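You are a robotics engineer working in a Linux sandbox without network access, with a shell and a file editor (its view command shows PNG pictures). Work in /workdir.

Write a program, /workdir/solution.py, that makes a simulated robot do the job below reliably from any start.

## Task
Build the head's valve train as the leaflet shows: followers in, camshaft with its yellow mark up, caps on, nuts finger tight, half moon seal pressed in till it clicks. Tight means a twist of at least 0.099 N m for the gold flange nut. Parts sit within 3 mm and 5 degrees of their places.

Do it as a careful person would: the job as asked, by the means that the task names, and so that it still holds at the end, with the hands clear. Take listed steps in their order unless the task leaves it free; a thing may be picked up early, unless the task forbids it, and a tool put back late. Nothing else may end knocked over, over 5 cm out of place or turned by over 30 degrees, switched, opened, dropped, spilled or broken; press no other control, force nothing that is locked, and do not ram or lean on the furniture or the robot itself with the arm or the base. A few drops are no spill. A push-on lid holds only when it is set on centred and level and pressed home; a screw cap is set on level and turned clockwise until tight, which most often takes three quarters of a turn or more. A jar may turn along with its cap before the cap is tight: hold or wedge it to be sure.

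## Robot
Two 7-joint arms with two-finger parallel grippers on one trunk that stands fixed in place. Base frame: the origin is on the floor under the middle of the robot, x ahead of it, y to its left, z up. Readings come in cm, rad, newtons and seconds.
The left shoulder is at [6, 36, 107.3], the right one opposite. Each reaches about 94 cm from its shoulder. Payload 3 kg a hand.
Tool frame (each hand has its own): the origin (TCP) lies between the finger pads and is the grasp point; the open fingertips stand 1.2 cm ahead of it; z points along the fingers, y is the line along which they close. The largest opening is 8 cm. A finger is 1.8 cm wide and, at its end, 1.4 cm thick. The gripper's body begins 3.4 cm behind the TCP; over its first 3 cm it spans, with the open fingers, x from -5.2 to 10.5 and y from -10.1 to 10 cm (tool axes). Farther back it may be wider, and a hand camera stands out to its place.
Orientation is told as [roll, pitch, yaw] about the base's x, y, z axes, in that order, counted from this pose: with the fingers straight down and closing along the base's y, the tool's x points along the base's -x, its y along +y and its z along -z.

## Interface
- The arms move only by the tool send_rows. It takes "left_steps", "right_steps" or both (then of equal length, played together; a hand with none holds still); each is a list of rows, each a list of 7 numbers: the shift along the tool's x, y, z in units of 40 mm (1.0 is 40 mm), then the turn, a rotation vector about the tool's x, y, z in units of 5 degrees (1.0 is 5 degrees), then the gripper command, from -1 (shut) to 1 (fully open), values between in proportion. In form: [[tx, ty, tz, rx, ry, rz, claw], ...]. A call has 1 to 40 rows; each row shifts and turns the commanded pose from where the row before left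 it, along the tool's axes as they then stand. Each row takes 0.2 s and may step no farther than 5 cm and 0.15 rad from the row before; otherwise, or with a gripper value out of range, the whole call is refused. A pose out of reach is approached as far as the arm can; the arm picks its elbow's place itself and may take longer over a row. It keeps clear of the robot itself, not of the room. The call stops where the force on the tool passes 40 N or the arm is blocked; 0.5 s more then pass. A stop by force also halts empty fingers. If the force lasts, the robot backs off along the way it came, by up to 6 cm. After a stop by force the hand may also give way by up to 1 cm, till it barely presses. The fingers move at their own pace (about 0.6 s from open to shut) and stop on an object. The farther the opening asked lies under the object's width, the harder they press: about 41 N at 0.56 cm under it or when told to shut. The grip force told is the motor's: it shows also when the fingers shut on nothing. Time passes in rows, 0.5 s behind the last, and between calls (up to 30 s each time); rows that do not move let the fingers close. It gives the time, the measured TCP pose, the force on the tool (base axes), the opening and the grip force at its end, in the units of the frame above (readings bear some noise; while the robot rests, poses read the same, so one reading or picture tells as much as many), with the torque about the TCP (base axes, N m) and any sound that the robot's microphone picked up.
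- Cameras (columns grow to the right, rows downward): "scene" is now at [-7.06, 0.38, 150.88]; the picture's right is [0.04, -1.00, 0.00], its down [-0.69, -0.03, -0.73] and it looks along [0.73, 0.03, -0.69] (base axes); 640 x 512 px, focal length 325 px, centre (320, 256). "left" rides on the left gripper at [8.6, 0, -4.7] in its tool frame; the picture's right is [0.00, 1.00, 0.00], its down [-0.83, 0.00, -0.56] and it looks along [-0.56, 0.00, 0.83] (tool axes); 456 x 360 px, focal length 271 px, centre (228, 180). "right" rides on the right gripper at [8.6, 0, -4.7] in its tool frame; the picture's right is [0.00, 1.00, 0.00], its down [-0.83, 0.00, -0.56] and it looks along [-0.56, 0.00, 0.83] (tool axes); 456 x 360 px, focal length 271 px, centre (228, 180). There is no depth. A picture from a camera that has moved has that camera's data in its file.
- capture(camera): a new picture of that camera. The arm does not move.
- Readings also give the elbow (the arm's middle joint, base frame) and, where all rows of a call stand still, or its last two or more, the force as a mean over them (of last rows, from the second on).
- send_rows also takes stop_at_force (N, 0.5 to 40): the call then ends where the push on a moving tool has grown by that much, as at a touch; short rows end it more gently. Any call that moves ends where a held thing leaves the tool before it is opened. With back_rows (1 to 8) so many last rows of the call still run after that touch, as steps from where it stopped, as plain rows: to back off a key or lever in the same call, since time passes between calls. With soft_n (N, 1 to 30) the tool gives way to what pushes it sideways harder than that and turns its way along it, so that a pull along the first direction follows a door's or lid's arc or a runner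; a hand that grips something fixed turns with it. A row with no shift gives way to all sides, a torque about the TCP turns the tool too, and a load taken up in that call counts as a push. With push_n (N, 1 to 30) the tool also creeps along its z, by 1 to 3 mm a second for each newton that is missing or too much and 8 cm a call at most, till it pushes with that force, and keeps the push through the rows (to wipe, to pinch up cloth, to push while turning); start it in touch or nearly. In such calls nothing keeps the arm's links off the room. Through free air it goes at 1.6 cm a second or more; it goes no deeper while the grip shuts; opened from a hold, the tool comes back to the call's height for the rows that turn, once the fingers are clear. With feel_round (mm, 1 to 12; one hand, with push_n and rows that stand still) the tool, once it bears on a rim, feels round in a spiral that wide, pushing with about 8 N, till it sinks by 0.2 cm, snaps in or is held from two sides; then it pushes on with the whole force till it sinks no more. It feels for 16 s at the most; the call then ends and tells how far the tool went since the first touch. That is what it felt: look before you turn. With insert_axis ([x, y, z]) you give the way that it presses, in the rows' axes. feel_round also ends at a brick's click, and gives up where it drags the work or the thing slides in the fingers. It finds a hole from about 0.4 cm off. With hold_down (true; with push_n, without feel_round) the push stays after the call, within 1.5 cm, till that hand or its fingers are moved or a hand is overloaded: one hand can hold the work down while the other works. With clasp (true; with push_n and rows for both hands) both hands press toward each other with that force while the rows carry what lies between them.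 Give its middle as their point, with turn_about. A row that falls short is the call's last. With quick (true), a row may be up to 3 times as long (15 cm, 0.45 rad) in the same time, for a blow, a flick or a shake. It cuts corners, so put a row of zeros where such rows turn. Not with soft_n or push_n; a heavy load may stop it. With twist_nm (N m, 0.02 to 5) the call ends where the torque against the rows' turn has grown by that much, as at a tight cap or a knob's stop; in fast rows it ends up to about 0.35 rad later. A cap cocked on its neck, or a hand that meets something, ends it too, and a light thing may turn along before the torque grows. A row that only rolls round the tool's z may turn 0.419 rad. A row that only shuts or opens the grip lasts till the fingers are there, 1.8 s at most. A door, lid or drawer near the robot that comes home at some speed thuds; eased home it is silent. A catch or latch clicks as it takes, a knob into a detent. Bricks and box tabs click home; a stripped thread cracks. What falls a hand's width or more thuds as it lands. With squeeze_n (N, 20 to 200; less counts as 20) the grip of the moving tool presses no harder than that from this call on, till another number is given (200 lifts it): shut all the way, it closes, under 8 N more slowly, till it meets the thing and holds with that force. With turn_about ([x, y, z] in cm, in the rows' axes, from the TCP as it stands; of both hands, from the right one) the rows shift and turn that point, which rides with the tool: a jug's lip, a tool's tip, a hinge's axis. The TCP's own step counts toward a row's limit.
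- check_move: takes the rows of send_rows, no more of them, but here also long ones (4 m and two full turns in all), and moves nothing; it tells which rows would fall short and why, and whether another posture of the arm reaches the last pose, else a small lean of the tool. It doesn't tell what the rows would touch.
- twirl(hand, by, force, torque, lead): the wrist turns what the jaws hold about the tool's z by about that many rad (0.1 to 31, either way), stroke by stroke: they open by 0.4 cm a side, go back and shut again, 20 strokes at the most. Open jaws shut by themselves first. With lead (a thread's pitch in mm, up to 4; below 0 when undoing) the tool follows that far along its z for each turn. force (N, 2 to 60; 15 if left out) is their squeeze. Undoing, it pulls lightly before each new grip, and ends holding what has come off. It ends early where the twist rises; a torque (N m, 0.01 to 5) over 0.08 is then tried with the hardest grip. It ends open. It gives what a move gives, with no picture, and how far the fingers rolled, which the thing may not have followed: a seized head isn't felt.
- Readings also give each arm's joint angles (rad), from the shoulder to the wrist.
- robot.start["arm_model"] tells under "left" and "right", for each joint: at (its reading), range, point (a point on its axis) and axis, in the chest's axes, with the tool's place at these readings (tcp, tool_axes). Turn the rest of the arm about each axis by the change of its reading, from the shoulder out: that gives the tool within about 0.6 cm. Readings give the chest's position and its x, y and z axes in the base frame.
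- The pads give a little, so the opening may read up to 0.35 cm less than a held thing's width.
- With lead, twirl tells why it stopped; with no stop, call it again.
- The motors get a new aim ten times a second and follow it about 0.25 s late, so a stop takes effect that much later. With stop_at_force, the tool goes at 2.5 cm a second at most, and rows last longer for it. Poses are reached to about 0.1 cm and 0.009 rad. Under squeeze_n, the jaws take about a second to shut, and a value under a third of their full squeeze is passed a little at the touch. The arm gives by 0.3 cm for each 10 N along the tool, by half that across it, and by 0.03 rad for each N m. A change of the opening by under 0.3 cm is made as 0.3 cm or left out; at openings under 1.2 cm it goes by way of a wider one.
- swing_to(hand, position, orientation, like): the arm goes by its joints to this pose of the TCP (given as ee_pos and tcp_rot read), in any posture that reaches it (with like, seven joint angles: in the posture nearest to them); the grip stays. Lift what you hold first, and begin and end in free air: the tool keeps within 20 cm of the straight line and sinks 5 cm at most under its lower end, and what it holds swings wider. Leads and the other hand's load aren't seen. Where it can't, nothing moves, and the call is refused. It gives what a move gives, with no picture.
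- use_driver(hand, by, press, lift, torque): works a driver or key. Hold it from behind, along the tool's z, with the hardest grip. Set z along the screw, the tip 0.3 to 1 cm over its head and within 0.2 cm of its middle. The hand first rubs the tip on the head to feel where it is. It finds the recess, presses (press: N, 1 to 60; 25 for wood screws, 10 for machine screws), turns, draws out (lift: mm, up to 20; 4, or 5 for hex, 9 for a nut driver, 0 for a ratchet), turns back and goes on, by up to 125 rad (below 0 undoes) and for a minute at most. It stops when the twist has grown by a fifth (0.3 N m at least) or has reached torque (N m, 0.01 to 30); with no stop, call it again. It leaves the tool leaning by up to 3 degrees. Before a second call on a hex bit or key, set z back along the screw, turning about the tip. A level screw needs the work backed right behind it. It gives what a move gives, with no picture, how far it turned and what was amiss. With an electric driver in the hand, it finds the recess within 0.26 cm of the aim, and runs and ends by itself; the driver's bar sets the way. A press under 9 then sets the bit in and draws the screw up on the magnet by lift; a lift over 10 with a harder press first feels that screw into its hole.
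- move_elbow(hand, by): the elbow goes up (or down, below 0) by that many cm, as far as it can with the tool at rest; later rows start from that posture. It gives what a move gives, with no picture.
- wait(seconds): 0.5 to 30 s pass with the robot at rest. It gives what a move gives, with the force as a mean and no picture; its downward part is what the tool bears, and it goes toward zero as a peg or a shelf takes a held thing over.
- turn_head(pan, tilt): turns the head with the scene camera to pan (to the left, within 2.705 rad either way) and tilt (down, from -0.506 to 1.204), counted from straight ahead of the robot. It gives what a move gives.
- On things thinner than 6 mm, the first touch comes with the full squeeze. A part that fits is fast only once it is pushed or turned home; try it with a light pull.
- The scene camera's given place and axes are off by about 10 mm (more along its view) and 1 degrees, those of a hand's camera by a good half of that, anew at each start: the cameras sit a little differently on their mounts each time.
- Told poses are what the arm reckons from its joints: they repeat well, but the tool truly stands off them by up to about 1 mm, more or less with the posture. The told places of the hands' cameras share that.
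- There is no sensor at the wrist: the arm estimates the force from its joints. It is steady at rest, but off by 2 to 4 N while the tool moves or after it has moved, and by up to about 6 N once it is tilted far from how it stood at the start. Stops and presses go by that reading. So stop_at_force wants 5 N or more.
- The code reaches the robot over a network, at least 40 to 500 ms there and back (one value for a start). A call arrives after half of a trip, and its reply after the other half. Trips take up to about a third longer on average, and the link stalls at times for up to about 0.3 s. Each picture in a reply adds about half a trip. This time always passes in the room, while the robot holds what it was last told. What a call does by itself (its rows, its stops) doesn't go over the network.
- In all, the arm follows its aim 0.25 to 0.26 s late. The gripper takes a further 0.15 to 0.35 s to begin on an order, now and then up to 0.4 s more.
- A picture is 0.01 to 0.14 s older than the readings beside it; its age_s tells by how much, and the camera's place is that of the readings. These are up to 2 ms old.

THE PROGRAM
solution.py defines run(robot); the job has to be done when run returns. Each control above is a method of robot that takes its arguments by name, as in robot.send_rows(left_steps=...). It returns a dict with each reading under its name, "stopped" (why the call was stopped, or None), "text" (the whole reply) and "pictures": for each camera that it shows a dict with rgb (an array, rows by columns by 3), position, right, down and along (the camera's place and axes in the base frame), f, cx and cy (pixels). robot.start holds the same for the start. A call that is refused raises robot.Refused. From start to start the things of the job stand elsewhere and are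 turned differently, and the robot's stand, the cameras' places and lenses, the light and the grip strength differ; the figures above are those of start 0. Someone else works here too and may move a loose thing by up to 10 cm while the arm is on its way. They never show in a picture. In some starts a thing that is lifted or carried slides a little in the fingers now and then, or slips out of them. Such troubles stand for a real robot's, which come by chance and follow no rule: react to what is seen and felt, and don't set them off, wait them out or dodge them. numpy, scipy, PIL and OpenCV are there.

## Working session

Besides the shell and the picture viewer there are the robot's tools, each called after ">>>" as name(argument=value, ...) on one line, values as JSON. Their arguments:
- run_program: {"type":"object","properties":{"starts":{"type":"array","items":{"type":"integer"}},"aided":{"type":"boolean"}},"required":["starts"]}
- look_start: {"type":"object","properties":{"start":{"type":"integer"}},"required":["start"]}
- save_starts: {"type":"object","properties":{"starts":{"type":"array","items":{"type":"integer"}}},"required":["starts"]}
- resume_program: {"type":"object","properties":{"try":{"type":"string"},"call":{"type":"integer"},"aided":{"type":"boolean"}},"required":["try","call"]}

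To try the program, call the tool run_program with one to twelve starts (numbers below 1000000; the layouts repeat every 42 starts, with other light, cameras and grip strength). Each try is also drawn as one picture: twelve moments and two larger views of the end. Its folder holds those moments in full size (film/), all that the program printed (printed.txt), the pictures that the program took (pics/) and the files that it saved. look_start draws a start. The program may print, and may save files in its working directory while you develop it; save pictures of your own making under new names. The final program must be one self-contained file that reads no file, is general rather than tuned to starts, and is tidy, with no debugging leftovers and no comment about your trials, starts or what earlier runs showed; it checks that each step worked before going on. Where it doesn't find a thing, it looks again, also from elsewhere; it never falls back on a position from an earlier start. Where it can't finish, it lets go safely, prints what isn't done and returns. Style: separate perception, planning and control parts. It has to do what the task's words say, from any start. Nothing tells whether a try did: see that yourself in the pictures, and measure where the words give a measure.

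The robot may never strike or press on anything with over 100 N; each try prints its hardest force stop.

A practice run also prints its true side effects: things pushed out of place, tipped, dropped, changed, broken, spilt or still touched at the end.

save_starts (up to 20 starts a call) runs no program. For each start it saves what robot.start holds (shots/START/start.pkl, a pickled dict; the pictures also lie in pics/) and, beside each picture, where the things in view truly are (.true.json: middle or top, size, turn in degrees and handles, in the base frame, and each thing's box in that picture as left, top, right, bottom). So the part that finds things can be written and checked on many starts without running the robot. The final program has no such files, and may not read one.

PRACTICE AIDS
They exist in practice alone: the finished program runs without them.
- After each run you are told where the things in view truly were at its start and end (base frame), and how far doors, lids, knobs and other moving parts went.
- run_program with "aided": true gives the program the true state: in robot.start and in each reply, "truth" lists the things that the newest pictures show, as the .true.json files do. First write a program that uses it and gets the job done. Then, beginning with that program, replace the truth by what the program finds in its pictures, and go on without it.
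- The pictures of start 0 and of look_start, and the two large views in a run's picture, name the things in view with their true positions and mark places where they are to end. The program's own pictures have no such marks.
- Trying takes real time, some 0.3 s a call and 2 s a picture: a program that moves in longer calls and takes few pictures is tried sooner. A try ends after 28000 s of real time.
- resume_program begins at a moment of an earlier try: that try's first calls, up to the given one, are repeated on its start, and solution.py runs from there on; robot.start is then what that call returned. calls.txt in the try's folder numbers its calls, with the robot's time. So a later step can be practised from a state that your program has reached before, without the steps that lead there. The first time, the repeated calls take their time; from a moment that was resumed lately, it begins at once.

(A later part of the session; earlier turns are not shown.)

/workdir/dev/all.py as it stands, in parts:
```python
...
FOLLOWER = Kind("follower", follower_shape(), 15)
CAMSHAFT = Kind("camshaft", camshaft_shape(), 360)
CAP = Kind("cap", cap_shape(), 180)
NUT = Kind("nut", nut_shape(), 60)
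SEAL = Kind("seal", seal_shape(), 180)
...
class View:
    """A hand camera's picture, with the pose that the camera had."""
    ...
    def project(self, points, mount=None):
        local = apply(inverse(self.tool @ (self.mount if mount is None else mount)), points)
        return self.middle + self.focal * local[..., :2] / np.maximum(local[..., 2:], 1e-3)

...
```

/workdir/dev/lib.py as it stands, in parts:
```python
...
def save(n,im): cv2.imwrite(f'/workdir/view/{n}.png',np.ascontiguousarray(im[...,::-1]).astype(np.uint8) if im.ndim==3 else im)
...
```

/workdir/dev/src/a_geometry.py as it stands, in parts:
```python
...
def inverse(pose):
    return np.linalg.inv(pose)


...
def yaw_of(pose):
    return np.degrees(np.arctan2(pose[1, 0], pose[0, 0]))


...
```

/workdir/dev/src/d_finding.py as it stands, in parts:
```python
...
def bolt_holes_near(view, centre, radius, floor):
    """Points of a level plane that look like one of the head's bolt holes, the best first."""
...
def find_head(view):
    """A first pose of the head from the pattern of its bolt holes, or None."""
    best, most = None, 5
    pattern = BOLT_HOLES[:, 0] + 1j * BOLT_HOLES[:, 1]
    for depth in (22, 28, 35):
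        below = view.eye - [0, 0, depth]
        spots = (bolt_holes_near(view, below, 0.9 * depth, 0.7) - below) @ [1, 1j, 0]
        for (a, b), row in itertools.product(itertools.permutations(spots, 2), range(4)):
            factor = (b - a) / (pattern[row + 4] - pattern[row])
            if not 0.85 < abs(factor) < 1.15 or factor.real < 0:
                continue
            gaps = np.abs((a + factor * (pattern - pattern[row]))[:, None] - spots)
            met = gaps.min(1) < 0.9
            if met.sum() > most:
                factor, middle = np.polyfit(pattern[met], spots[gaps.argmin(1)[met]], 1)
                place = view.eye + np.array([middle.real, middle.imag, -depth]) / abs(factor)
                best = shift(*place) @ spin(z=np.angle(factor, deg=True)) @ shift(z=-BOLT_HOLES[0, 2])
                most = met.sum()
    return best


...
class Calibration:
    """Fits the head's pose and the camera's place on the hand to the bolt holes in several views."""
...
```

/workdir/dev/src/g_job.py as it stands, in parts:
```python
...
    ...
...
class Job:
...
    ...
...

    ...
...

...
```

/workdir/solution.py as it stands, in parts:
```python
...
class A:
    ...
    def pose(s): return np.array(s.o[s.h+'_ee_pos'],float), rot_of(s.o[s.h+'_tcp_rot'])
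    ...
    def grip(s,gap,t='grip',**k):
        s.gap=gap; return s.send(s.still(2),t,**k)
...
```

```bash
cd /workdir && cat dev/src/g_job.py; cat dev/lib.py
```

```text
# ============================================================================
# The job
# ============================================================================

@dataclass
class Fit:
    """How a kind of part goes in; the heights are over its seat."""

    seats: list
    meets: float
    inside: float
    let_go: float
    squeeze: float


FITS = {
    FOLLOWER: Fit([shift(0, y, -4.35) for y in BORES], 1.75, 1.5, 1.3, 60),
    CAMSHAFT: Fit([shift()], 1.5, 0.25, 0.0, 60),
    CAP: Fit([shift(0, y, 0) for y in BEARINGS], 3.1, 2.5, 1.1, 60),
    NUT: Fit([shift(x, y, 2) for y in BEARINGS for x in (-STUD_X, STUD_X)], 1.1, 0.92, 0.7, 60),
    SEAL: Fit([shift(0, NOTCH_Y, 0)], 0.9, 0.72, 0.6, 25),
}
LIKENESS = {FOLLOWER: 0.3, CAMSHAFT: 0.18, CAP: 0.35, NUT: 0.25, SEAL: 0.2}
NO_LOAD = np.zeros((0, 3))


class Bench:
    """What is known of the bench, and the looking that keeps this up to date."""

    SURVEY_POINTS = [(-7, 23), (-15, -1), (-5, -27)]

    def __init__(self, robot):
        readings = dict(robot.start)
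        self.arms = [Arm(robot, side, readings) for side in ("left", "right")]
        self.parts = []
        self.rest = None
        self.surveys = []

    def relief(self, without=None):
        return Relief([part for part in self.parts if part is not without], self.rest)

    def loose(self, kind):
        return [part for part in self.parts if part.kind is kind and not part.fitted]

    def missing(self, kind):
        return len(FITS[kind].seats) - sum(part.kind is kind for part in self.parts)

    def park(self, arm):
        if not arm.parked:
            arm.follow(route(arm, self.relief(), arm.parking, NO_LOAD))
            arm.parked = True

    def bring(self, arm, goal, carried=None, load=NO_LOAD):
        """Moves an arm clear of everything to a pose, with the other one out of the way."""
        for other in self.arms:
            if other is not arm:
                self.park(other)
        arm.parked = False
        arm.follow(route(arm, self.relief(carried), goal, load))

    def find_head(self):
        """Looks down on the bench here and there till the head shows, and makes it the frame."""
        for arm in self.arms:
            arm.go(arm.parking, 4)
            arm.parked = True
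        for x, y in [(74, -4), (72, -24), (62, -40), (72, 20), (62, 40), (58, -14), (58, 8), (70, -55), (70, 55)]:
            arm = self.arms[y < 0]
            point = np.array([x, y, 82.0])
            arm.follow(glide(arm, arm.aim, looking_at(point, 31, -180 * arm.sign, 36)))
            head = find_head(arm.look())
            if head is not None:
                arm.parked = False
                for each in self.arms:
                    each.rebase(head)
                return
            arm.go(arm.parking, 4)
        raise Trouble("the head is nowhere to be seen")

    def calibrate(self, arm):
        """Looks at the head from several sides to learn where it and the camera are for this arm."""
        calibration = Calibration(np.eye(4))
        point = np.array([0, 3 * arm.sign, FLOOR_Z])
        for distance in (23, 27):
            for turn, pitch in [(135, 36), (110, 8), (50, 20), (-10, 8), (-70, 22), (-130, 5)]:
                yaw = easy_yaw(arm, point) - arm.sign * turn
                self.bring(arm, within_reach(arm, looking_at(point, distance, yaw, pitch)))
                calibration.add(arm.look())
            if len(calibration.sightings) >= 5 and calibration.misfit < 0.15:
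                arm.rebase(calibration.head)
                arm.mount = calibration.mount
                return
        raise Trouble(f"the {arm.side} camera does not make out the head")

    def overlook(self, point, distance):
        arm, pose = plan_look(self.arms, self.relief(), point, distance)
        self.bring(arm, pose)
        return arm.look()

    def survey(self, x, y):
        """Looks down on a patch of the bench and notes the loose parts on it anew."""
        centre = np.array([x, y, BENCH_Z + 0.6])
        view = self.overlook(centre, 29)
        self.surveys.append(view)
        self.parts = [part for part in self.parts if part.fitted or not self.covers(view, centre, part.centre)]
        for kind in FITS:
            if self.missing(kind):
                self.parts += self.scan(kind, view, centre)[:self.missing(kind)]
        if self.rest is None and self.loose(CAMSHAFT):
            self.rest = self.loose(CAMSHAFT)[0].pose

    @staticmethod
    def covers(view, centre, point):
        return np.linalg.norm((point - centre)[:2]) < 17 and view.shows(view.project(point), 12, FINGER_ROWS)

    def scan(self, kind, view, centre):
        """The new parts of a kind that a picture shows, the clearest first."""
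        level = centre + [0, 0, 0.5 * (kind is CAMSHAFT)]
        found = []
        for pose in spot_parts(kind, np.eye(4), view, level, 18, 2 if kind is CAMSHAFT else 4 + 2 * self.missing(kind)):
            pose = align(kind.shape, pose, [view], sighted_freedoms(kind, pose, view, 0.3, 0.7))
            found.append((likeness(kind, pose, [view]), Part(kind, pose)))
        parts = []
        for score, part in sorted(found, key=lambda pair: -pair[0]):
            new = all(np.linalg.norm((part.centre - other.centre)[:2]) > 1.5 for other in self.parts + parts)
            on_head = np.all(np.abs(part.centre[:2]) < [8, 16.5])
            if score > LIKENESS[kind] and new and not on_head:
                parts.append(part)
        return parts

    def search(self, kind):
        """Surveys the bench round the head till a loose part of this kind shows."""
        for x, y in self.SURVEY_POINTS + [(-16, 22), (-16, -24), (4, 26), (6, -26), (-8, 38), (-8, -42)]:
            if self.loose(kind):
                return
            self.survey(x, y)
        if not self.loose(kind):
            raise Trouble(f"no {kind.name} is to be seen")

    def measure(self, part, arm, take):
        """Finds a part's exact pose in two close pictures, on the way down to it."""
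        kind = part.kind
        if kind is CAMSHAFT:
            views = [self.overlook(apply(part.pose, [0, y, 0]), 19) for y in (3, -11)]
        else:
            views = []
            for height in (9, 3.5):
                self.bring(arm, within_reach(arm, shift(z=height) @ take))
                views.append(arm.look())
        poses = [part.pose] + ([] if kind is CAMSHAFT else spot_parts(
            kind, np.eye(4), views[0], np.r_[part.centre[:2], part.foot], 2, 1))
        poses = [align(kind.shape, pose, views, sighted_freedoms(kind, pose, views[0], 0.35, 1.1)) for pose in poses]
        part.pose = max(poses, key=lambda pose: likeness(kind, pose, views))
        if min(likeness(kind, part.pose, [view]) for view in views) < LIKENESS[kind]:
            self.parts.remove(part)
            self.survey(*part.centre[:2])
            raise Trouble(f"the {kind.name} is not where it was")
        if kind is CAMSHAFT:
            part.pose = part.pose @ spin(y=mark_angle(part.pose, views[1:]) or 0)


class Job:
    """The steps of the leaflet, each made of moves that are checked as they go."""

    TRIES = 8

    def __init__(self, robot):
        self.bench = Bench(robot)
        self.arms = self.bench.arms
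        self.done = []

    def prepare(self):
        bench = self.bench
        bench.find_head()
        for arm in sorted(self.arms, key=lambda arm: arm.parked):
            bench.calibrate(arm)
        for x, y in sorted(bench.SURVEY_POINTS, key=lambda point: point[1] * self.arms[0].parked or -point[1]):
            bench.survey(x, y)

    def plan(self, parts, goal):
        """The part that gets to the goal most easily, and its next leg."""
        bench = self.bench
        options = [(part, plan_direct(self.arms, bench.relief(part), part, goal)) for part in parts]
        part, leg = min(options, key=lambda option: option[1].cost)
        if leg.cost < 4 or (part.kind is CAMSHAFT and np.isfinite(leg.cost)):
            return part, leg
        spots = bare_spots(bench.surveys[-6:])
        for other in sorted(parts, key=lambda part: min(np.linalg.norm(part.centre - arm.shoulder) for arm in self.arms)):
            relay = plan_relay(self.arms, bench.relief(other), other, goal, spots)
            if relay is not None and relay.cost + 1 < leg.cost:
                return other, relay
        if not np.isfinite(leg.cost):
            raise Trouble(f"no way to bring a {part.kind.name} to its place")
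        return part, leg

    def take(self, part, leg):
        """Picks a part up; returns its pose in the tool's frame."""
        arm, width = leg.arm, leg.grip.width
        arm.opening = min(8.0, width + OPEN_TO_TAKE)
        self.bench.bring(arm, shift(z=3.5) @ leg.take)
        arm.go(shift(z=2.6 if part.kind is CAMSHAFT else 1.4) @ leg.take)
        if arm.touch(leg.take, 9, 0.4) and arm.pose[2, 3] > leg.take[2, 3] + 0.2:
            arm.shunned.append(leg.take)
            raise Trouble(f"something is in the way at the {part.kind.name}")
        arm.close(FITS[part.kind].squeeze)
        if not -0.4 < arm.gap - width < 0.12:
            raise Trouble(f"the fingers did not get the {part.kind.name} properly")
        off = (inverse(leg.take) @ arm.pose)[:3, 3]
        held = shift(-off[0], 0, -off[2]) @ inverse(leg.grip.pose)
        arm.go(shift(z=1.6) @ arm.aim, 0.6)
        return held

    def check_hold(self, arm, kind, held):
        """The held part's pose in the tool's frame, as the camera sees it now."""
        if arm.gap < 0.5:
            raise Dropped(f"the {kind.name} is not in the fingers")
        if kind is CAMSHAFT:
            return held
        view = arm.look()
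        axes = arm.pose[:3, :3].T
        freedoms = [np.r_[0.5 * axes[0], 0, 0, 0], np.r_[0.12 * axes[1], 0, 0, 0],
                    np.r_[0.5 * axes[2], 0, 0, 0], np.r_[0, 0, 0, 8 * axes[1]]]
        seen = inverse(arm.pose) @ align(kind.shape, arm.pose @ held, [view], freedoms)
        return held

    def carry(self, part, leg, held, above):
        """Brings a held part over its place; returns the tool's pose for leaving it there."""
        arm, kind = leg.arm, part.kind
        place = leg.leave @ inverse(leg.grip.pose)
        load = apply(held, kind.shape.points[::3])
        self.bench.bring(arm, shift(z=above) @ place @ inverse(held), part, load)
        held = self.check_hold(arm, kind, held)
        leave = place @ inverse(held)
        arm.go(shift(z=above - 0.4) @ leave)
        return leave, place

    def let_go(self, arm):
        arm.open_to(arm.gap + OPEN_TO_LEAVE + 0.1)
        arm.rise(4.5)

    def set_aside(self, part, leg, held):
        arm = leg.arm
        leave, place = self.carry(part, leg, held, 2.2)
        if not arm.touch(shift(z=-0.5) @ leave, 6) or arm.pose[2, 3] > leave[2, 3] + 0.4:
            arm.shunned.append(leg.leave)
            raise Trouble(f"the bench is not where the {part.kind.name} was to be set down")
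        part.pose = arm.pose @ inverse(leave) @ place
        self.let_go(arm)

    def insert(self, part, leg, held):
        arm, fit = leg.arm, FITS[part.kind]
        for width_mm in (3, 4, 5):
            leave, place = self.carry(part, leg, held, fit.meets - fit.let_go + 1.0)
            arm.touch(shift(z=-0.25 * (part.kind in (NUT, CAMSHAFT))) @ leave, 12 if part.kind is CAMSHAFT else 6)
            if arm.pose[2, 3] - leave[2, 3] > fit.inside - fit.let_go:
                arm.feel_in(width_mm)
            if arm.pose[2, 3] - leave[2, 3] < fit.inside - fit.let_go:
                part.pose = shift(z=-fit.let_go) @ place
                self.let_go(arm)
                return
        raise Trouble(f"the {part.kind.name} does not go in")

    def height_over_seat(self, part, view):
        pose = align(part.kind.shape, shift(z=0.6) @ part.pose, [view], loose_freedoms(0.08, 1.0, 1))
        if likeness(part.kind, pose, [view]) < LIKENESS[part.kind] / 2:
            raise Trouble(f"the {part.kind.name} does not show in its place")
        return pose[2, 3] - part.pose[2, 3]

    def run_down(self, nut):
        """Turns a nut clockwise till the fingers slip over its corners."""
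        stud, lowest = nut.pose[:3, 3], 2.4
        strokes = plan_strokes(self.arms, self.bench.relief(nut), stud, lowest)
        arm, pitch, last = strokes.arm, strokes.pitch, strokes.first - strokes.sweep
        step = 7.5 if pitch else 20

        def turning(start, end, tips):
            count = int(np.ceil(abs(end - start) / step - 1e-6))
            return [nut_tool(stud, tips, yaw, pitch) for yaw in np.linspace(start, end, count + 1)[1:]]

        yaw = strokes.first - (strokes.first - yaw_of(nut.pose)) % 60
        turned, tips, slips = 0.0, 3.0, 0
        arm.opening = 2.3
        self.bench.bring(arm, nut_tool(stud, tips + 2, yaw, pitch))
        arm.go(nut_tool(stud, tips + 1, yaw, pitch))
        if arm.touch(nut_tool(stud, tips, yaw, pitch), 9):
            raise Trouble("the fingers do not get round the nut")
        arm.close(FITS[NUT].squeeze)
        flats, back = arm.gap, []
        if not 1.1 < flats < 1.34:
            raise Trouble("the fingers did not get the nut by its flats")
        while slips < 2:
            if turned > 9 * 360:
                raise Trouble("the nut turns and turns without getting tight")
            pressed = tips - (0.12 if turned < 540 else 0.03)
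            halfway = max(last, yaw - 30)
            arm.play(back + [nut_tool(stud, pressed, yaw, pitch)] + turning(yaw, halfway, pressed))
            gaps = [arm.gap]
            arm.play(turning(halfway, last, pressed) + [nut_tool(stud, pressed, last, pitch)])
            gaps.append(arm.gap)
            if min(gaps) < 1.0 or arm.off_aim():
                raise Trouble("the fingers lost the nut")
            slips = slips + 1 if max(gaps) > flats + 0.06 else 0
            turned += 0 if slips else yaw - last
            tips, yaw = max(lowest, 3.0 - 0.125 * turned / 360), strokes.first
            back = [2.2] + turning(last, yaw, pressed) + [nut_tool(stud, tips, yaw, pitch)] * 2 + [0.0]
        arm.open_to(2.3)
        arm.rise(3)
        if turned < 3.5 * 360:
            raise Trouble("the nut jams before it is down")

    def press_home(self, seal):
        """Presses the seal with the shut fingertips till it clicks."""
        spot = seal.pose[:3, 3] + [0, 0.35, 1.2]
        poses = np.array([tool_pose(spot, yaw, pitch) for yaw in (90, -90) for pitch in (0, -8, 8)])
        costs = [strain(arm, self.bench.relief(), shift(z=0.3) @ poses, 0) + np.tile([0, 1, 1], 2) + arm.parked
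                 for arm in self.arms]
        side, best = np.unravel_index(np.argmin(costs), np.shape(costs))
        arm, flush = self.arms[side], poses[best]
        arm.close(60)
        self.bench.bring(arm, shift(z=2) @ flush)
        for force in (25, 38):
            arm.touch(shift(z=-1.3) @ flush, force, 0.1)
            clicked = arm.heard("click")
            arm.go(shift(z=1.2) @ flush)
            if clicked:
                break
        arm.rise(4)
        arm.open_to(5)
        if not clicked:
            raise Trouble("the seal does not click")

    def finish(self, part, arm):
        kind = part.kind
        if kind is NUT:
            self.run_down(part)
        elif kind is CAMSHAFT:
            self.bench.measure(part, arm, None)
        else:
            if kind is SEAL:
                self.press_home(part)
            self.height_over_seat(part, arm.look())
        part.fitted = True

    def fit(self, kind, seat):
        """Gets one part into its seat, whatever happens to it on the way."""
        bench, goal = self.bench, shift(z=FITS[kind].let_go) @ seat
        for _ in range(self.TRIES):
            bench.search(kind)
            part, leg = self.plan(bench.loose(kind), goal)
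            try:
                leg.arm.opening = min(8.0, leg.grip.width + OPEN_TO_TAKE + 1.5)
                bench.measure(part, leg.arm, leg.take)
                part, leg = self.plan([part], goal)
                held = self.take(part, leg)
                if leg.last:
                    self.insert(part, leg, held)
                    self.finish(part, leg.arm)
                    return
                self.set_aside(part, leg, held)
            except Dropped as trouble:
                print(trouble)
                where = leg.arm.pose[:2, 3]
                leg.arm.open_to(8)
                bench.parts.remove(part)
                bench.survey(*where)
            except Trouble as trouble:
                print(trouble)
                self.let_go(leg.arm)
        raise Trouble(f"gave up on a {kind.name}")

    def build(self):
        self.prepare()
        for kind, fit in FITS.items():
            for seat in self.order(kind, fit.seats):
                self.fit(kind, seat)
                self.done.append(kind)

    def order(self, kind, seats):
        return sorted(seats, key=lambda seat: seat[1, 3]) if kind is FOLLOWER else seats

    def withdraw(self):
        for arm in self.arms:
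            self.bench.park(arm)


def run(robot):
    job = Job(robot)
    try:
        job.build()
    except Trouble as trouble:
        print("stopped:", trouble)
    job.withdraw()
    for kind, fit in FITS.items():
        if job.done.count(kind) < len(fit.seats):
            print(f"not done: {len(fit.seats) - job.done.count(kind)} x {kind.name}")
import sys,glob,pickle,json,os
_src=''.join(open(f).read() for f in sorted(glob.glob('/workdir/dev/src/*.py')))
exec(compile(_src,'/workdir/dev/all.py','exec'))
open('/workdir/dev/all.py','w').write(_src)
np.set_printoptions(precision=3,suppress=True,linewidth=170)
def save(n,im): cv2.imwrite(f'/workdir/view/{n}.png',np.ascontiguousarray(im[...,::-1]).astype(np.uint8) if im.ndim==3 else im)
def camview(p):
    T=np.eye(4); T[:3,:3]=Rotation.from_matrix(np.stack([p['right'],p['down'],p['along']],1)).as_matrix(); T[:3,3]=p['position']
    return View(p,T,np.eye(4))
def overlay(shape,pose,view,size=340,g=.7,text='',draw=True,pad=1.25):
    rows=shape.seen_from(apply(inverse(pose),view.eye)); uv=view.project(apply(pose,rows[:,0]))
    c=(uv.min(0)+uv.max(0))/2; h=min(240,(uv.max(0)-uv.min(0)).max()/2*pad+4); k=size/2/h
    M=np.array([[k,0,size/2-k*c[0]],[0,k,size/2-k*c[1]]])
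    im=cv2.warpAffine(view.rgb,M,(size,size),flags=cv2.INTER_CUBIC); im=(255*(np.clip(im,0,255)/255)**g).astype(np.uint8)
    if draw:
        for u in uv*k+M[:,2]: cv2.circle(im,(int(round(u[0])),int(round(u[1]))),1 if size>250 else 0,(255,0,0),-1)
    cv2.putText(im,text,(3,14),0,.45,(0,255,0),1); return im
def grid(ims,cols,n='a'):
    ims=list(ims)
    while len(ims)%cols: ims.append(0*ims[0])
    save(n,np.vstack([np.hstack(ims[i:i+cols]) for i in range(0,len(ims),cols)]))
```

View /workdir/start0/pics/000_scene.png

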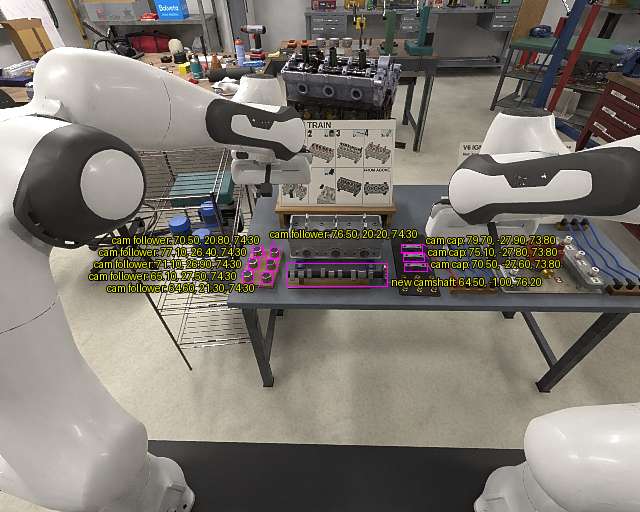

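```bash
cd /workdir && ls . dev view runs shots/0 shots/0/pics; cat dev/tools.py; cat dev/base2.py; cat shots/0/pics/*scene.true.json | head -c 2500
```

```text
.:
dev
pics
runs
shots
solution.py
start0
summ.py
view

dev:
Q.pkl
all.py
ba0.py
base.py
base2.py
e1.py
e10.py
e11.py
e12.py
e13.py
e14.py
e2.py
e3.py
e4.py
e5.py
e6.py
e7.py
e8.py
e9.py
lib.py
meas.py
mont.py
sheet.py
src
tools.py

runs:
002_start1
005_start0
006_start0
007_start0
008_start0
009_start0
010_start0
011_start0
012_start0
013_start0
014_start0
015_start0
016_start0
017_start0
018_start0

shots/0:
pics
start.pkl

shots/0/pics:
000_left.json
000_left.png
000_left.true.json
000_right.json
000_right.png
000_right.true.json
000_scene.json
000_scene.png
000_scene.true.json

view:
a.png
b.png
import pickle,cv2,numpy as np
def load(run): return pickle.load(open(f'/workdir/runs/{run}/log.pkl','rb'))
def ray(p,u,v):
    d=np.array(p['along'])+(u-p['cx'])/p['f']*np.array(p['right'])+(v-p['cy'])/p['f']*np.array(p['down'])
    return np.array(p['position'],float),d/np.linalg.norm(d)
def proj(p,X):
    d=np.asarray(X,float)-p['position']; z=d@p['along']
    return np.stack([p['cx']+p['f']*(d@p['right'])/z,p['cy']+p['f']*(d@p['down'])/z],-1)
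def tri(obs):
    A=np.zeros((3,3));b=np.zeros(3)
    for p,u,v in obs:
        o,d=ray(p,u,v);M=np.eye(3)-np.outer(d,d);A+=M;b+=M@o
    X=np.linalg.solve(A,b)
    return X,[np.round(proj(p,X)-(u,v),1) for p,u,v in obs]
def ortho(p,z,x0,x1,y0,y1,s=20):
    xs=np.arange(x1,x0,-1/s);ys=np.arange(y1,y0,-1/s)
    G=np.stack([*np.meshgrid(xs,ys,indexing='ij'),np.full((len(xs),len(ys)),z)],-1)
    uv=(proj(p,G)-0.5).astype(np.float32)
    return cv2.remap(p['rgb'],uv[...,0],uv[...,1],cv2.INTER_CUBIC)
def save(n,im): cv2.imwrite(f'/workdir/view/{n}.png',np.ascontiguousarray(im[...,::-1]) if im.ndim==3 else im)
import numpy as np, pickle, time
from scipy.spatial.transform import Rotation as Rot
np.set_printoptions(precision=3,suppress=True,linewidth=170)
R0=np.diag([-1.,1.,-1.])
def rot_of(rpy): return Rot.from_euler('xyz',rpy).as_matrix()@R0
def ypr(yaw=0,pitch=0,roll=0): return rot_of(np.radians([roll,pitch,yaw]))
LOG=[]
def save(): pickle.dump(LOG,open('log.pkl','wb'))
class A:
    def __init__(s,robot,h):
        s.r=robot; s.h=h; s.o=robot.start; s.gap=s.o[h+'_finger_gap']; s.sync()
        if s.o[h+'_finger_force']>10: s.gap=0
    def pose(s): return np.array(s.o[s.h+'_ee_pos'],float), rot_of(s.o[s.h+'_tcp_rot'])
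    def sync(s): s.p,s.R=s.pose()
    def say(s,t):
        o=s.o;h=s.h
        ex={k:v for k,v in o.items() if not k.startswith(('left','right','chest','head','stopped in')) and k not in ('text','pictures','truth','stopped','time','stops so far')}
        print(t,f"t{o['time']}",o[h+'_ee_pos'],o[h+'_tcp_rot'],'F',o[h+'_ft_force'],'T',o[h+'_ft_torque'],'gap',o[h+'_finger_gap'],o[h+'_finger_force'],(o['stopped'] or '')[:110],ex or '')
    def rows(s,p,R,n=None,step=4):
        rv=Rot.from_matrix(s.R.T@R).as_rotvec(); d=np.array(p)-s.p
        n=n or int(max(1,np.ceil(np.linalg.norm(d)/step),np.ceil(np.linalg.norm(rv)/0.14)))
        rows=[[*map(float,(s.R@Rot.from_rotvec(rv*i/n).as_matrix()).T@d/n/4),*map(float,np.degrees(rv/n)/5),s.gap/4-1] for i in range(n)]
        s.p,s.R=np.array(p,float),R
        return rows
    def send(s,rows,t=None,**k):
        s.o=s.r.send_rows(**{s.h+'_steps':rows},**k)
        if s.o['stopped'] or 'push_n' in k or 'soft_n' in k or np.linalg.norm(s.pose()[0]-s.p)>.3: s.sync()
        if t: s.say(t)
        return s.o
    def still(s,n): return [[0,0,0,0,0,0,s.gap/4-1]]*n
    def go(s,p,R=None,gap=None,t=None,n=None,step=4,still=1,**k):
        if gap is not None: s.gap=gap
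        return s.send(s.rows(p,s.R if R is None else R,n,step)+s.still(still),t,**k)
    def by(s,d,**k): return s.go(s.p+d,**k)
    def fine(s,p,R=None,tol=.03):
        s.go(p,R,still=2)
        for i in range(5):
            e=s.pose()[0]-p
            if np.linalg.norm(e[:2])<tol: break
            s.p=s.p+e*.7
            s.send(s.rows(p+np.array([0,0,.2]),s.R)+s.rows(p,s.R)+s.still(2))
        print('   fine',i,s.pose()[0]-p,Rot.from_matrix(s.pose()[1]@s.R.T).as_rotvec())
    def grip(s,gap,t='grip',**k):
        s.gap=gap; return s.send(s.still(2),t,**k)
    def wait(s,sec=.5,t=None):
        s.o=s.r.wait(seconds=sec)
        if t: s.say(t)
    def shot(s,name):
        rec=dict(s.r.capture(camera=s.h)['pictures'][s.h]); rec.update(name=name,cam=s.h,tcp=s.pose()); LOG.append(rec); save()
    def twirl(s,t='twirl',**k):
        s.o=s.r.twirl(hand=s.h,**k); s.sync(); s.gap=s.o[s.h+'_finger_gap']; s.say(t)
def truth(robot,name,cam='right',zmin=0):
    o=robot.capture(camera=cam)
    return [(t['centre'],t['yaw'],t['tilt']) for t in o.get('truth',[]) if name in t['name'] and t['centre'][2]>zmin]
{"time_s": 0.0, "things": [{"name": "cam follower", "centre": [65.1, 27.5, 74.3], "size": [3.0, 3.0, 2.6], "yaw": -95.0, "tilt": 0, "foot_top_z": [73.0, 75.6], "box": [243, 270, 253, 282]}, {"name": "cam follower", "centre": [64.6, 21.3, 74.3], "size": [3.0, 3.0, 2.6], "yaw": -95.0, "tilt": 0, "foot_top_z": [73.0, 75.6], "box": [261, 272, 272, 283]}, {"name": "cam follower", "centre": [71.1, 26.9, 74.3], "size": [3.0, 3.0, 2.6], "yaw": -95.0, "tilt": 0, "foot_top_z": [73.0, 75.6], "box": [248, 258, 258, 269]}, {"name": "cam follower", "centre": [70.5, 20.8, 74.3], "size": [3.0, 3.0, 2.6], "yaw": -95.0, "tilt": 0, "foot_top_z": [73.0, 75.6], "box": [266, 259, 276, 270]}, {"name":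 "cam follower", "centre": [77.1, 26.4, 74.3], "size": [3.0, 3.0, 2.6], "yaw": -95.0, "tilt": 0, "foot_top_z": [73.0, 75.6], "box": [253, 246, 262, 257]}, {"name": "cam follower", "centre": [76.5, 20.2, 74.3], "size": [3.0, 3.0, 2.6], "yaw": -95.0, "tilt": 0, "foot_top_z": [73.0, 75.6], "box": [270, 247, 279, 258]}, {"name": "new camshaft", "centre": [64.5, -1.0, 76.2], "size": [30.8, 6.7, 6.7], "yaw": -90.0, "tilt": 0, "foot_top_z": [72.8, 79.5], "box": [287, 263, 387, 286]}, {"name": "cam cap", "centre": [70.5, -27.6, 73.8], "size": [1.6, 6.8, 2.1], "yaw": -2.0, "tilt": 0, "foot_top_z": [72.8, 74.9], "box": [404, 263, 427, 271]}, {"name": "cam cap", "centre": [75.1, -27.8, 73.8], "size": [1.6, 6.8, 2.1], "yaw": -2.0, "tilt": 0, "foot_top_z": [72.8, 74.9], "box": [403, 253, 424, 261]}, {"name": "cam cap", "centre": [79.7, -27.9, 73.8], "size": [1.6, 6.8, 2.1], "yaw": -2.0, "tilt": 0, "foot_top_z": [72.8, 74.9], "box": [401, 244, 422, 252]}, {"name": "gold flange nut", "centre": [61.4, -22.9, 73.3], "size": [1.3, 1.5, 1.1], "yaw": -92.0, "tilt": 0, "foot_top_z": [72.8, 73.9]}, {"name": "gold flange nut", "centre": [61.3, -27.4, 73.3], "size": [1.3, 1.5, 1.1], "yaw": -92.0, "tilt": 0, "foot_top_z": [72.8, 73.9]}, {"name": "gold flange nut", "centre": [61.2, -31.9, 73.3], "size": [1.3, 1.5, 1.1], "yaw": -92.0, "tilt": 0, "foot_top_z": [72.8, 73.9]}, {"name": "gold flange nut", "centre": [66.0, -23.0, 73.3], "size": [1.3, 1.5, 1.1], "yaw": -92.0, "tilt": 0, "foot_top_z": [72.8, 73.9]}, {"name": "gold flange nut", "centre": [65.9, -27.5, 73.3], "size": [1.3, 1.5, 1.1], "yaw": -92.0, "tilt": 0, "foot_top_z": [72.8, 73.9]}, {"name": "gold flange nut", "centre": [65.8, -32.0, 73.3], "size": [1.3, 1.5, 1.1], "yaw": -92.0, "tilt": 0, "foot_top_z": [72.8, 73.9]}]}
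```

```bash
cd /workdir && cat > dev/debug.py <<'EOF'


# ---- DEV WRAPPER (not part of the final file) ----
import pickle as _pk, time as _tm, traceback as _tb
np.set_printoptions(precision=2, suppress=True, linewidth=200)
_LOG = []
_STATE = {"job": None, "ctx": []}
def _now():
    j = _STATE["job"]
    return j.arms[0].readings.get("time", 0) if j else 0
def _say(*a):
    print(f"[{_now():7.1f}]", "  " * len(_STATE["ctx"]), *a, flush=True)
def _p(T):
    e = Rotation.from_matrix(T[:3, :3]).as_euler("ZYX", degrees=True)
    return f"({T[0,3]:.2f} {T[1,3]:.2f} {T[2,3]:.2f} | {e[0]:.1f} {e[1]:.1f} {e[2]:.1f})"
def _t(T):
    return _p(T @ FINGERS_DOWN)
def _fmt(a):
    if isinstance(a, Part): return f"{a.kind.name}{_p(a.pose)}"
    if isinstance(a, Kind): return a.name
    if isinstance(a, Arm): return a.side
    if isinstance(a, Leg): return f"Leg[{a.arm.side} take{_t(a.take)} leave{_t(a.leave)} last={a.last} w={a.grip.width} cost={a.cost:.2f}]"
    if isinstance(a, View): return f"view{getattr(a,'number','?')}"
    if isinstance(a, np.ndarray) and a.shape == (4, 4): return _p(a)
    if isinstance(a, (list, tuple)): return "[" + ", ".join(_fmt(x) for x in a) + "]"
    if isinstance(a, (float, np.floating)): return f"{a:.3f}"
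    return str(a)[:120]
def _trace(cls, name, args=True, result=True):
    f = getattr(cls, name)
    def g(self, *a, **k):
        _say(">", name, " ".join(_fmt(x) for x in a) if args else "")
        _STATE["ctx"].append(name); c = _tm.process_time()
        try:
            r = f(self, *a, **k)
        finally:
            _STATE["ctx"].pop()
        if result and r is not None: _say("<", name, _fmt(r), f"cpu {_tm.process_time()-c:.1f}")
        return r
    setattr(cls, name, g)
_TRUE = {"cam follower": "follower", "new camshaft": "camshaft", "cam cap": "cap", "gold flange nut": "nut"}
def _look(self):
    reply = self.robot.capture(camera=self.side)
    pic = reply["pictures"][self.side]
    v = View(pic, self.pose, self.mount); v.number = len(_LOG); v.truth = reply.get("truth")
    j = _STATE["job"]
    _LOG.append(dict(rgb=pic["rgb"], f=pic["f"], cx=pic["cx"], cy=pic["cy"], tool=self.pose, mount=self.mount, origin=self.origin,
                     side=self.side, truth=reply.get("truth"), ctx=list(_STATE["ctx"]), time=_now(), gap=self.gap,
                     parts=[(p.kind.name, p.pose.copy(), p.fitted) for p in j.bench.parts]))
    _say(f"look {v.number} {self.side} {_t(self.pose)}")
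    return v
Arm.look = _look
_play = Arm.play
def _play2(self, steps, **o):
    _STATE["calls"] = _STATE.get("calls", 0) + (len(steps) + 39) // 40
    try:
        r = _play(self, steps, **o)
    finally:
        R = self.readings; s = self.side
        snd = [l for l in R.get("text", "").split("\n") if any(w in l.lower() for w in ("sound", "hear", "click", "thud", "crack", "microphone"))]
        if o or R["stopped"] or snd or VERBOSE:
            _say(f"#{_STATE['calls'] + len(_LOG)}", s, len(steps), o, _t(self.pose), "gap", self.gap, "F", R[s + "_ft_force"], "|", (R["stopped"] or "")[:70], snd or "")
    return r
Arm.play = _play2
VERBOSE = False
for _c, _ns in [(Bench, "find_head calibrate survey scan search measure park"), (Job, "plan take check_hold set_aside insert height_over_seat run_down press_home fit")]:
    for _n in _ns.split():
        if hasattr(_c, _n): _trace(_c, _n)
_likeness = likeness
def likeness(kind, pose, views):
    r = _likeness(kind, pose, views)
    if r > 0.1 or _STATE["ctx"][-1:] != ["scan"]:
        _say("likeness", kind.name, _p(pose), _fmt(views), f"{r:.2f}")
    return r
_solve = Calibration.solve
def _solve2(self):
    _solve(self); _say("calib", len(self.sightings), [len(s[1]) for s in self.sightings], "head", _p(self.head), "mount", _p(inverse(CAMERA_MOUNT) @ self.mount), f"misfit {self.misfit:.3f}")
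Calibration.solve = _solve2
_init = Job.__init__
def _init2(self, robot):
    _init(self, robot); _STATE["job"] = self
Job.__init__ = _init2
_run = run
def run(robot):
    try:
        _run(robot)
    except Exception:
        print(_tb.format_exc())
    finally:
        j = _STATE["job"]
        _pk.dump(dict(views=_LOG, origins=[a.origin for a in j.arms], mounts=[a.mount for a in j.arms],
                      parts=[(p.kind.name, p.pose, p.fitted) for p in j.bench.parts], rest=j.bench.rest), open("log.pkl", "wb"))
        _say("END cpu", _tm.process_time())
EOF
cat > dev/build.sh <<'EOF'
#!/bin/bash
# usage: build.sh [final | extra.py ...]
cd /workdir
if [ "$1" = final ]; then cat dev/src/*.py > solution.py; else cat dev/src/*.py dev/debug.py "$@" > solution.py; fi
python -c "import ast;ast.parse(open('/workdir/solution.py').read())" && wc -l solution.py
EOF
chmod +x dev/build.sh
cat > dev/x_prep.py <<'EOF'
Job.build = lambda self: self.prepare()
EOF
python - <<'EOF'
import re
s=open('/workdir/dev/src/g_job.py').read()
s=s.replace("""        for x, y in sorted(bench.SURVEY_POINTS, key=lambda point: point[1] * self.arms[0].parked or -point[1]):
            bench.survey(x, y)""","""        for x, y in bench.SURVEY_POINTS[::-1 if self.arms[0].parked else 1]:
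            bench.survey(x, y)""")
open('/workdir/dev/src/g_job.py','w').write(s)
EOF
dev/build.sh dev/x_prep.py
```

```text
1452 solution.py
```

>>> run_program(starts=[0], aided=true)

```text
start 0: the program ran to its end; ended at 101 s after 29 calls; force stops 0; side effects: none; picture: runs/019_start0/film.png
truly, at the start (base frame, cm): cam follower middle [65.1, 27.5, 74.3], turned -95.0 degrees; cam follower middle [64.6, 21.3, 74.3], turned -95.0 degrees; cam follower middle [71.1, 26.9, 74.3], turned -95.0 degrees; cam follower middle [70.5, 20.8, 74.3], turned -95.0 degrees; cam follower middle [77.1, 26.4, 74.3], turned -95.0 degrees; cam follower middle [76.5, 20.2, 74.3], turned -95.0 degrees; new camshaft middle [64.5, -1.0, 76.2], turned -90.0 degrees; cam cap middle [70.5, -27.6, 73.8], turned -2.0 degrees; cam cap middle [75.1, -27.8, 73.8], turned -2.0 degrees; cam cap middle [79.7, -27.9, 73.8], turned -2.0 degrees; gold flange nut middle [61.4, -22.9, 73.3], turned -92.0 degrees; gold flange nut middle [61.3, -27.4, 73.3], turned -92.0 degrees; gold flange nut middle [61.2, -31.9, 73.3], turned -92.0 degrees; gold flange nut middle [66.0, -23.0, 73.3], turned -92.0 degrees; gold flange nut middle [65.9, -27.5, 73.3], turned -92.0 degrees; gold flange nut middle [65.8, -32.0, 73.3], turned -92.0 degrees
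truly, at the end (base frame, cm): cam follower middle [65.1, 27.5, 74.3], turned -95.0 degrees; cam follower middle [64.6, 21.3, 74.3], turned -95.0 degrees; cam follower middle [71.1, 26.9, 74.3], turned -95.0 degrees; cam follower middle [70.5, 20.8, 74.3], turned -95.0 degrees; cam follower middle [77.1, 26.4, 74.3], turned -95.0 degrees; cam follower middle [76.5, 20.2, 74.3], turned -95.0 degrees; new camshaft middle [64.5, -1.0, 76.2], turned -90.0 degrees; cam cap middle [70.5, -27.6, 73.8], turned -2.0 degrees; cam cap middle [75.1, -27.8, 73.8], turned -2.0 degrees; cam cap middle [79.7, -27.9, 73.8], turned -2.0 degrees; gold flange nut middle [61.4, -22.9, 73.3], turned -92.0 degrees; gold flange nut middle [61.3, -27.4, 73.3], turned -92.0 degrees; gold flange nut middle [61.2, -31.9, 73.3], turned -92.0 degrees; gold flange nut middle [66.0, -23.0, 73.3], turned -92.0 degrees; gold flange nut middle [65.9, -27.5, 73.3], turned -92.0 degrees; gold flange nut middle [65.8, -32.0, 73.3], turned -92.0 degrees
[    0.0]  > find_head 
[   10.4]    look 0 right (64.54 -3.98 103.69 | -180.0 35.9 0.0)
[   21.0]    look 1 right (62.50 -24.00 103.61 | 179.8 36.0 0.2)
[   31.7]    look 2 right (52.54 -40.06 103.65 | 180.0 36.1 0.4)
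[   42.2]    look 3 left (62.51 20.03 103.71 | -179.8 36.1 0.1)
[   53.0]    look 4 left (52.54 39.98 103.63 | 179.8 36.2 -0.3)
[   63.6]    look 5 right (48.43 -13.94 103.70 | 179.9 35.6 0.0)
[   74.1]    look 6 left (48.50 8.00 103.58 | -179.8 36.1 0.2)
[   84.9]    look 7 right (60.58 -54.98 103.64 | -179.7 36.1 0.3)
[   95.8]    look 8 left (60.59 54.93 103.75 | 179.8 35.9 -0.2)
stopped: the head is nowhere to be seen
[  101.3]  > park left
[  101.3]  > park right
not done: 6 x follower
not done: 1 x camshaft
not done: 3 x cap
not done: 6 x nut
not done: 1 x seal
[  101.3]  END cpu 2.542661978
```

```bash
cd /workdir && cat >> dev/lib.py <<'EOF'
def load(run):
    import glob as _g
    d=sorted(_g.glob(f'/workdir/runs/{run:03d}_*'))[0] if isinstance(run,int) else '/workdir/runs/'+run
    L=pickle.load(open(d+'/log.pkl','rb')); L['dir']=d
    class _V:
        def __init__(s): s.c={}
        def __len__(s): return len(L['views'])
        def __getitem__(s,i):
            if i not in s.c:
                r=L['views'][i]; v=View(r,r['tool'],r['mount']); v.rec=r; v.number=i; s.c[i]=v
            return s.c[i]
    L['V']=_V()
    return L
KINDS={k.name:k for k in (FOLLOWER,CAMSHAFT,CAP,NUT,SEAL)}
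EOF
cat > /tmp/t.py <<'EOF'
exec(open('/workdir/dev/lib.py').read())
L=load(19); v=L['V'][0]
im=v.rgb.copy()
print(v.eye)
for depth in (22,28,35):
    below=v.eye-[0,0,depth]
    s=bolt_holes_near(v,below,.9*depth,.7); print(depth,len(s),s)
    for u in v.project(s): cv2.circle(im,(int(u[0]),int(u[1])),depth//3-3,(255,0,0),1)
save('a',cv2.resize(im,None,fx=2,fy=2))
EOF
python /tmp/t.py
```

```text
[ 68.747  -3.978 112.542]
22 0 []
28 6 [[ 74.747  -5.978  84.542]
 [ 74.847   2.922  84.542]
 [ 74.747 -14.078  84.542]
 [ 82.547  -5.978  84.542]
 [ 81.947  -1.378  84.542]
 [ 82.547 -14.178  84.542]]
35 12 [[ 76.247 -16.678  77.542]
 [ 76.347   4.622  77.542]
 [ 76.247  -6.478  77.542]
 [ 86.047  -6.478  77.542]
 [ 85.947 -16.678  77.542]
 [ 85.247  -0.678  77.542]
 [ 86.047   4.622  77.542]
 [ 79.247  11.322  77.542]
 [ 79.247  -0.678  77.542]
 [ 85.147 -12.778  77.542]
 [ 70.647 -21.878  77.542]
 [ 86.047  14.822  77.542]]
```

View /workdir/view/a.png

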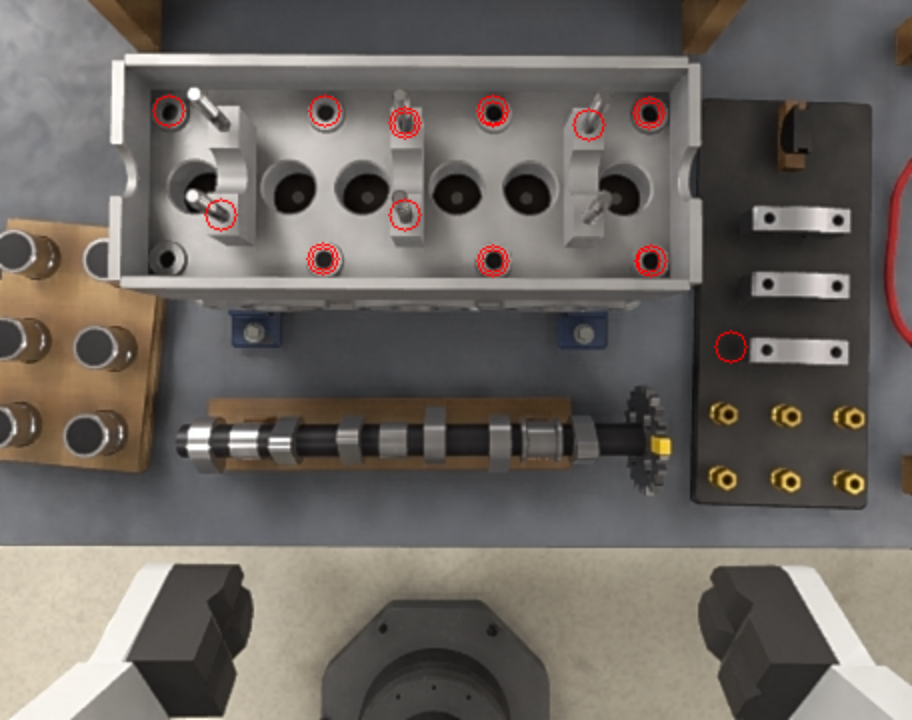

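```bash
cd /workdir && python - <<'EOF'
s=open('dev/src/d_finding.py').read()
s=s.replace("for depth in (22, 28, 35):","for depth in (24, 27, 30, 33, 37):").replace("0.9 * depth, 0.7)","0.9 * depth, 0.6)")
open('dev/src/d_finding.py','w').write(s)
EOF
cat > /tmp/t.py <<'EOF'
exec(open('/workdir/dev/lib.py').read())
import time
L=load(19)
for i in range(9):
    t=time.time(); h=find_head(L['V'][i]); print(i,None if h is None else (h[:3,3],yaw_of(h)),time.time()-t)
EOF
python /tmp/t.py; dev/build.sh dev/x_prep.py
```

```text
0 (array([79.415, -1.334, 84.766]), np.float64(-0.31250982544542255)) 0.4214146137237549
1 None 0.3276848793029785
2 None 0.32607460021972656
3 (array([79.359,  9.047, 85.503]), np.float64(0.010362109793736942)) 0.33769750595092773
4 None 0.3163645267486572
5 None 0.31941676139831543
6 None 0.3183708190917969
7 None 0.31888604164123535
8 None 0.3213789463043213
1452 solution.py
```

>>> run_program(starts=[0], aided=true)

```text
start 0: the program ran to its end; ended at 60 s after 31 calls; force stops 1, the hardest at 47 N; side effects: none; picture: runs/020_start0/film.png
truly, at the start (base frame, cm): cam follower middle [65.1, 27.5, 74.3], turned -95.0 degrees; cam follower middle [64.6, 21.3, 74.3], turned -95.0 degrees; cam follower middle [71.1, 26.9, 74.3], turned -95.0 degrees; cam follower middle [70.5, 20.8, 74.3], turned -95.0 degrees; cam follower middle [77.1, 26.4, 74.3], turned -95.0 degrees; cam follower middle [76.5, 20.2, 74.3], turned -95.0 degrees; new camshaft middle [64.5, -1.0, 76.2], turned -90.0 degrees; cam cap middle [70.5, -27.6, 73.8], turned -2.0 degrees; cam cap middle [75.1, -27.8, 73.8], turned -2.0 degrees; cam cap middle [79.7, -27.9, 73.8], turned -2.0 degrees; gold flange nut middle [61.4, -22.9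, 73.3], turned -92.0 degrees; gold flange nut middle [61.3, -27.4, 73.3], turned -92.0 degrees; gold flange nut middle [61.2, -31.9, 73.3], turned -92.0 degrees; gold flange nut middle [66.0, -23.0, 73.3], turned -92.0 degrees; gold flange nut middle [65.9, -27.5, 73.3], turned -92.0 degrees; gold flange nut middle [65.8, -32.0, 73.3], turned -92.0 degrees
truly, at the end (base frame, cm): cam follower middle [65.1, 27.5, 74.3], turned -95.0 degrees; cam follower middle [64.6, 21.3, 74.3], turned -95.0 degrees; cam follower middle [71.1, 26.9, 74.3], turned -95.0 degrees; cam follower middle [70.5, 20.8, 74.3], turned -95.0 degrees; cam follower middle [77.1, 26.4, 74.3], turned -95.0 degrees; cam follower middle [76.5, 20.2, 74.3], turned -95.0 degrees; new camshaft middle [64.5, -1.0, 76.2], turned -90.0 degrees; cam cap middle [70.5, -27.6, 73.8], turned -2.0 degrees; cam cap middle [75.1, -27.8, 73.8], turned -2.0 degrees; cam cap middle [79.7, -27.9, 73.8], turned -2.0 degrees; gold flange nut middle [61.4, -22.9, 73.3], turned -92.0 degrees; gold flange nut middle [61.3, -27.4, 73.3], turned -92.0 degrees; gold flange nut middle [61.2, -31.9, 73.3], turned -92.0 degrees; gold flange nut middle [66.0, -23.0, 73.3], turned -92.0 degrees; gold flange nut middle [65.9, -27.5, 73.3], turned -92.0 degrees; gold flange nut middle [65.8, -32.0, 73.3], turned -92.0 degrees
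3 [5, 5, 5] head (0.11 0.37 -0.72 | 0.3 0.0 0.0) mount (-0.45 -0.17 0.54 | -0.3 0.4 -0.3) misfit 0.045
[   18.4]    > park left
[   21.4]    look 4 right (-3.26 -4.01 13.43 | 58.7 8.1 0.2)
[   21.4]    calib 4 [5, 5, 5, 4] head (0.10 0.40 -0.75 | 0.4 0.0 0.0) mount (-0.46 -0.12 0.57 | -0.4 0.3 -0.2) misfit 0.037
[   21.4]    > park left
[   24.7]    look 5 right (-7.53 -8.09 12.80 | -1.8 21.8 -0.2)
[   24.7]    calib 5 [5, 5, 5, 4, 3] head (0.08 0.39 -0.70 | 0.3 0.0 0.0) mount (-0.40 -0.09 0.52 | -0.2 0.2 -0.2) misfit 0.054
[   24.7]    > park left
[   27.8]    look 6 right (-1.19 -3.30 13.51 | -61.5 5.1 0.1)
[   27.8]    calib 6 [5, 5, 5, 4, 3, 4] head (0.09 0.40 -0.67 | 0.4 0.0 0.0) mount (-0.43 -0.11 0.50 | -0.4 0.2 -0.2) misfit 0.054
[   27.8]  > calibrate left
[   27.8]    > park right
[   38.0]    look 7 left (-7.42 6.32 11.18 | 154.9 35.7 -0.1)
[   38.0]    calib 1 [4] head (0.45 1.00 0.30 | 0.3 0.0 0.0) mount (0.02 -0.00 0.01 | 0.0 -0.1 0.1) misfit 0.035
[   38.0]    > park right
[   40.4]    look 8 left (-0.74 2.91 13.50 | -179.9 8.0 0.0)
[   40.4]    calib 2 [4, 5] head (0.42 1.27 0.05 | 0.5 0.0 0.0) mount (-0.17 0.14 0.26 | -0.1 -0.1 0.1) misfit 0.023
[   40.4]    > park right
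[   43.4]    look 9 left (-3.45 0.24 12.99 | -120.0 19.9 0.1)
[   43.4]    calib 3 [4, 5, 4] head (0.13 0.37 -0.77 | 0.5 0.0 0.0) mount (0.75 0.06 1.11 | -0.2 -0.1 0.1) misfit 0.032
[   43.4]    > park right
[   46.6]    look 10 left (-4.37 4.65 13.44 | -60.0 7.9 0.2)
[   46.6]    calib 4 [4, 5, 4, 4] head (0.10 0.38 -0.81 | 0.6 0.0 0.0) mount (0.76 0.12 1.16 | -0.3 -0.2 0.2) misfit 0.045
[   46.6]    > park right
[   49.8]    look 11 left (-8.36 8.56 12.80 | 0.3 22.3 -0.1)
[   49.8]    > park right
[   52.8]    look 12 left (-2.06 3.83 13.46 | 60.2 5.0 -0.3)
[   52.8]    calib 5 [4, 5, 4, 4, 3] head (0.11 0.39 -0.77 | 0.6 0.0 0.0) mount (0.78 0.11 1.12 | -0.3 -0.2 0.2) misfit 0.054
[   52.8]  > survey -7 23
[   52.8]    > park right
[   55.5]    #30 left 10 {} (-6.02 26.68 9.20 | 82.0 34.0 -0.4) gap 8.0 F [0.1, 0.3, 0.4] | stopped in row 8 (left hand): the force on the tool passed its limit a 
stopped: the left arm was stopped on its way: stopped in row 8 (left hand): the force on the tool passed its limit at 47 N (the readings are from after the stop); the commanded pose is now the measured one
[   55.5]  > park left
[   59.5]  > park right
not done: 6 x follower
not done: 1 x camshaft
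not done: 3 x cap
not done: 6 x nut
not done: 1 x seal
[   59.5]  END cpu 3.198538302
```

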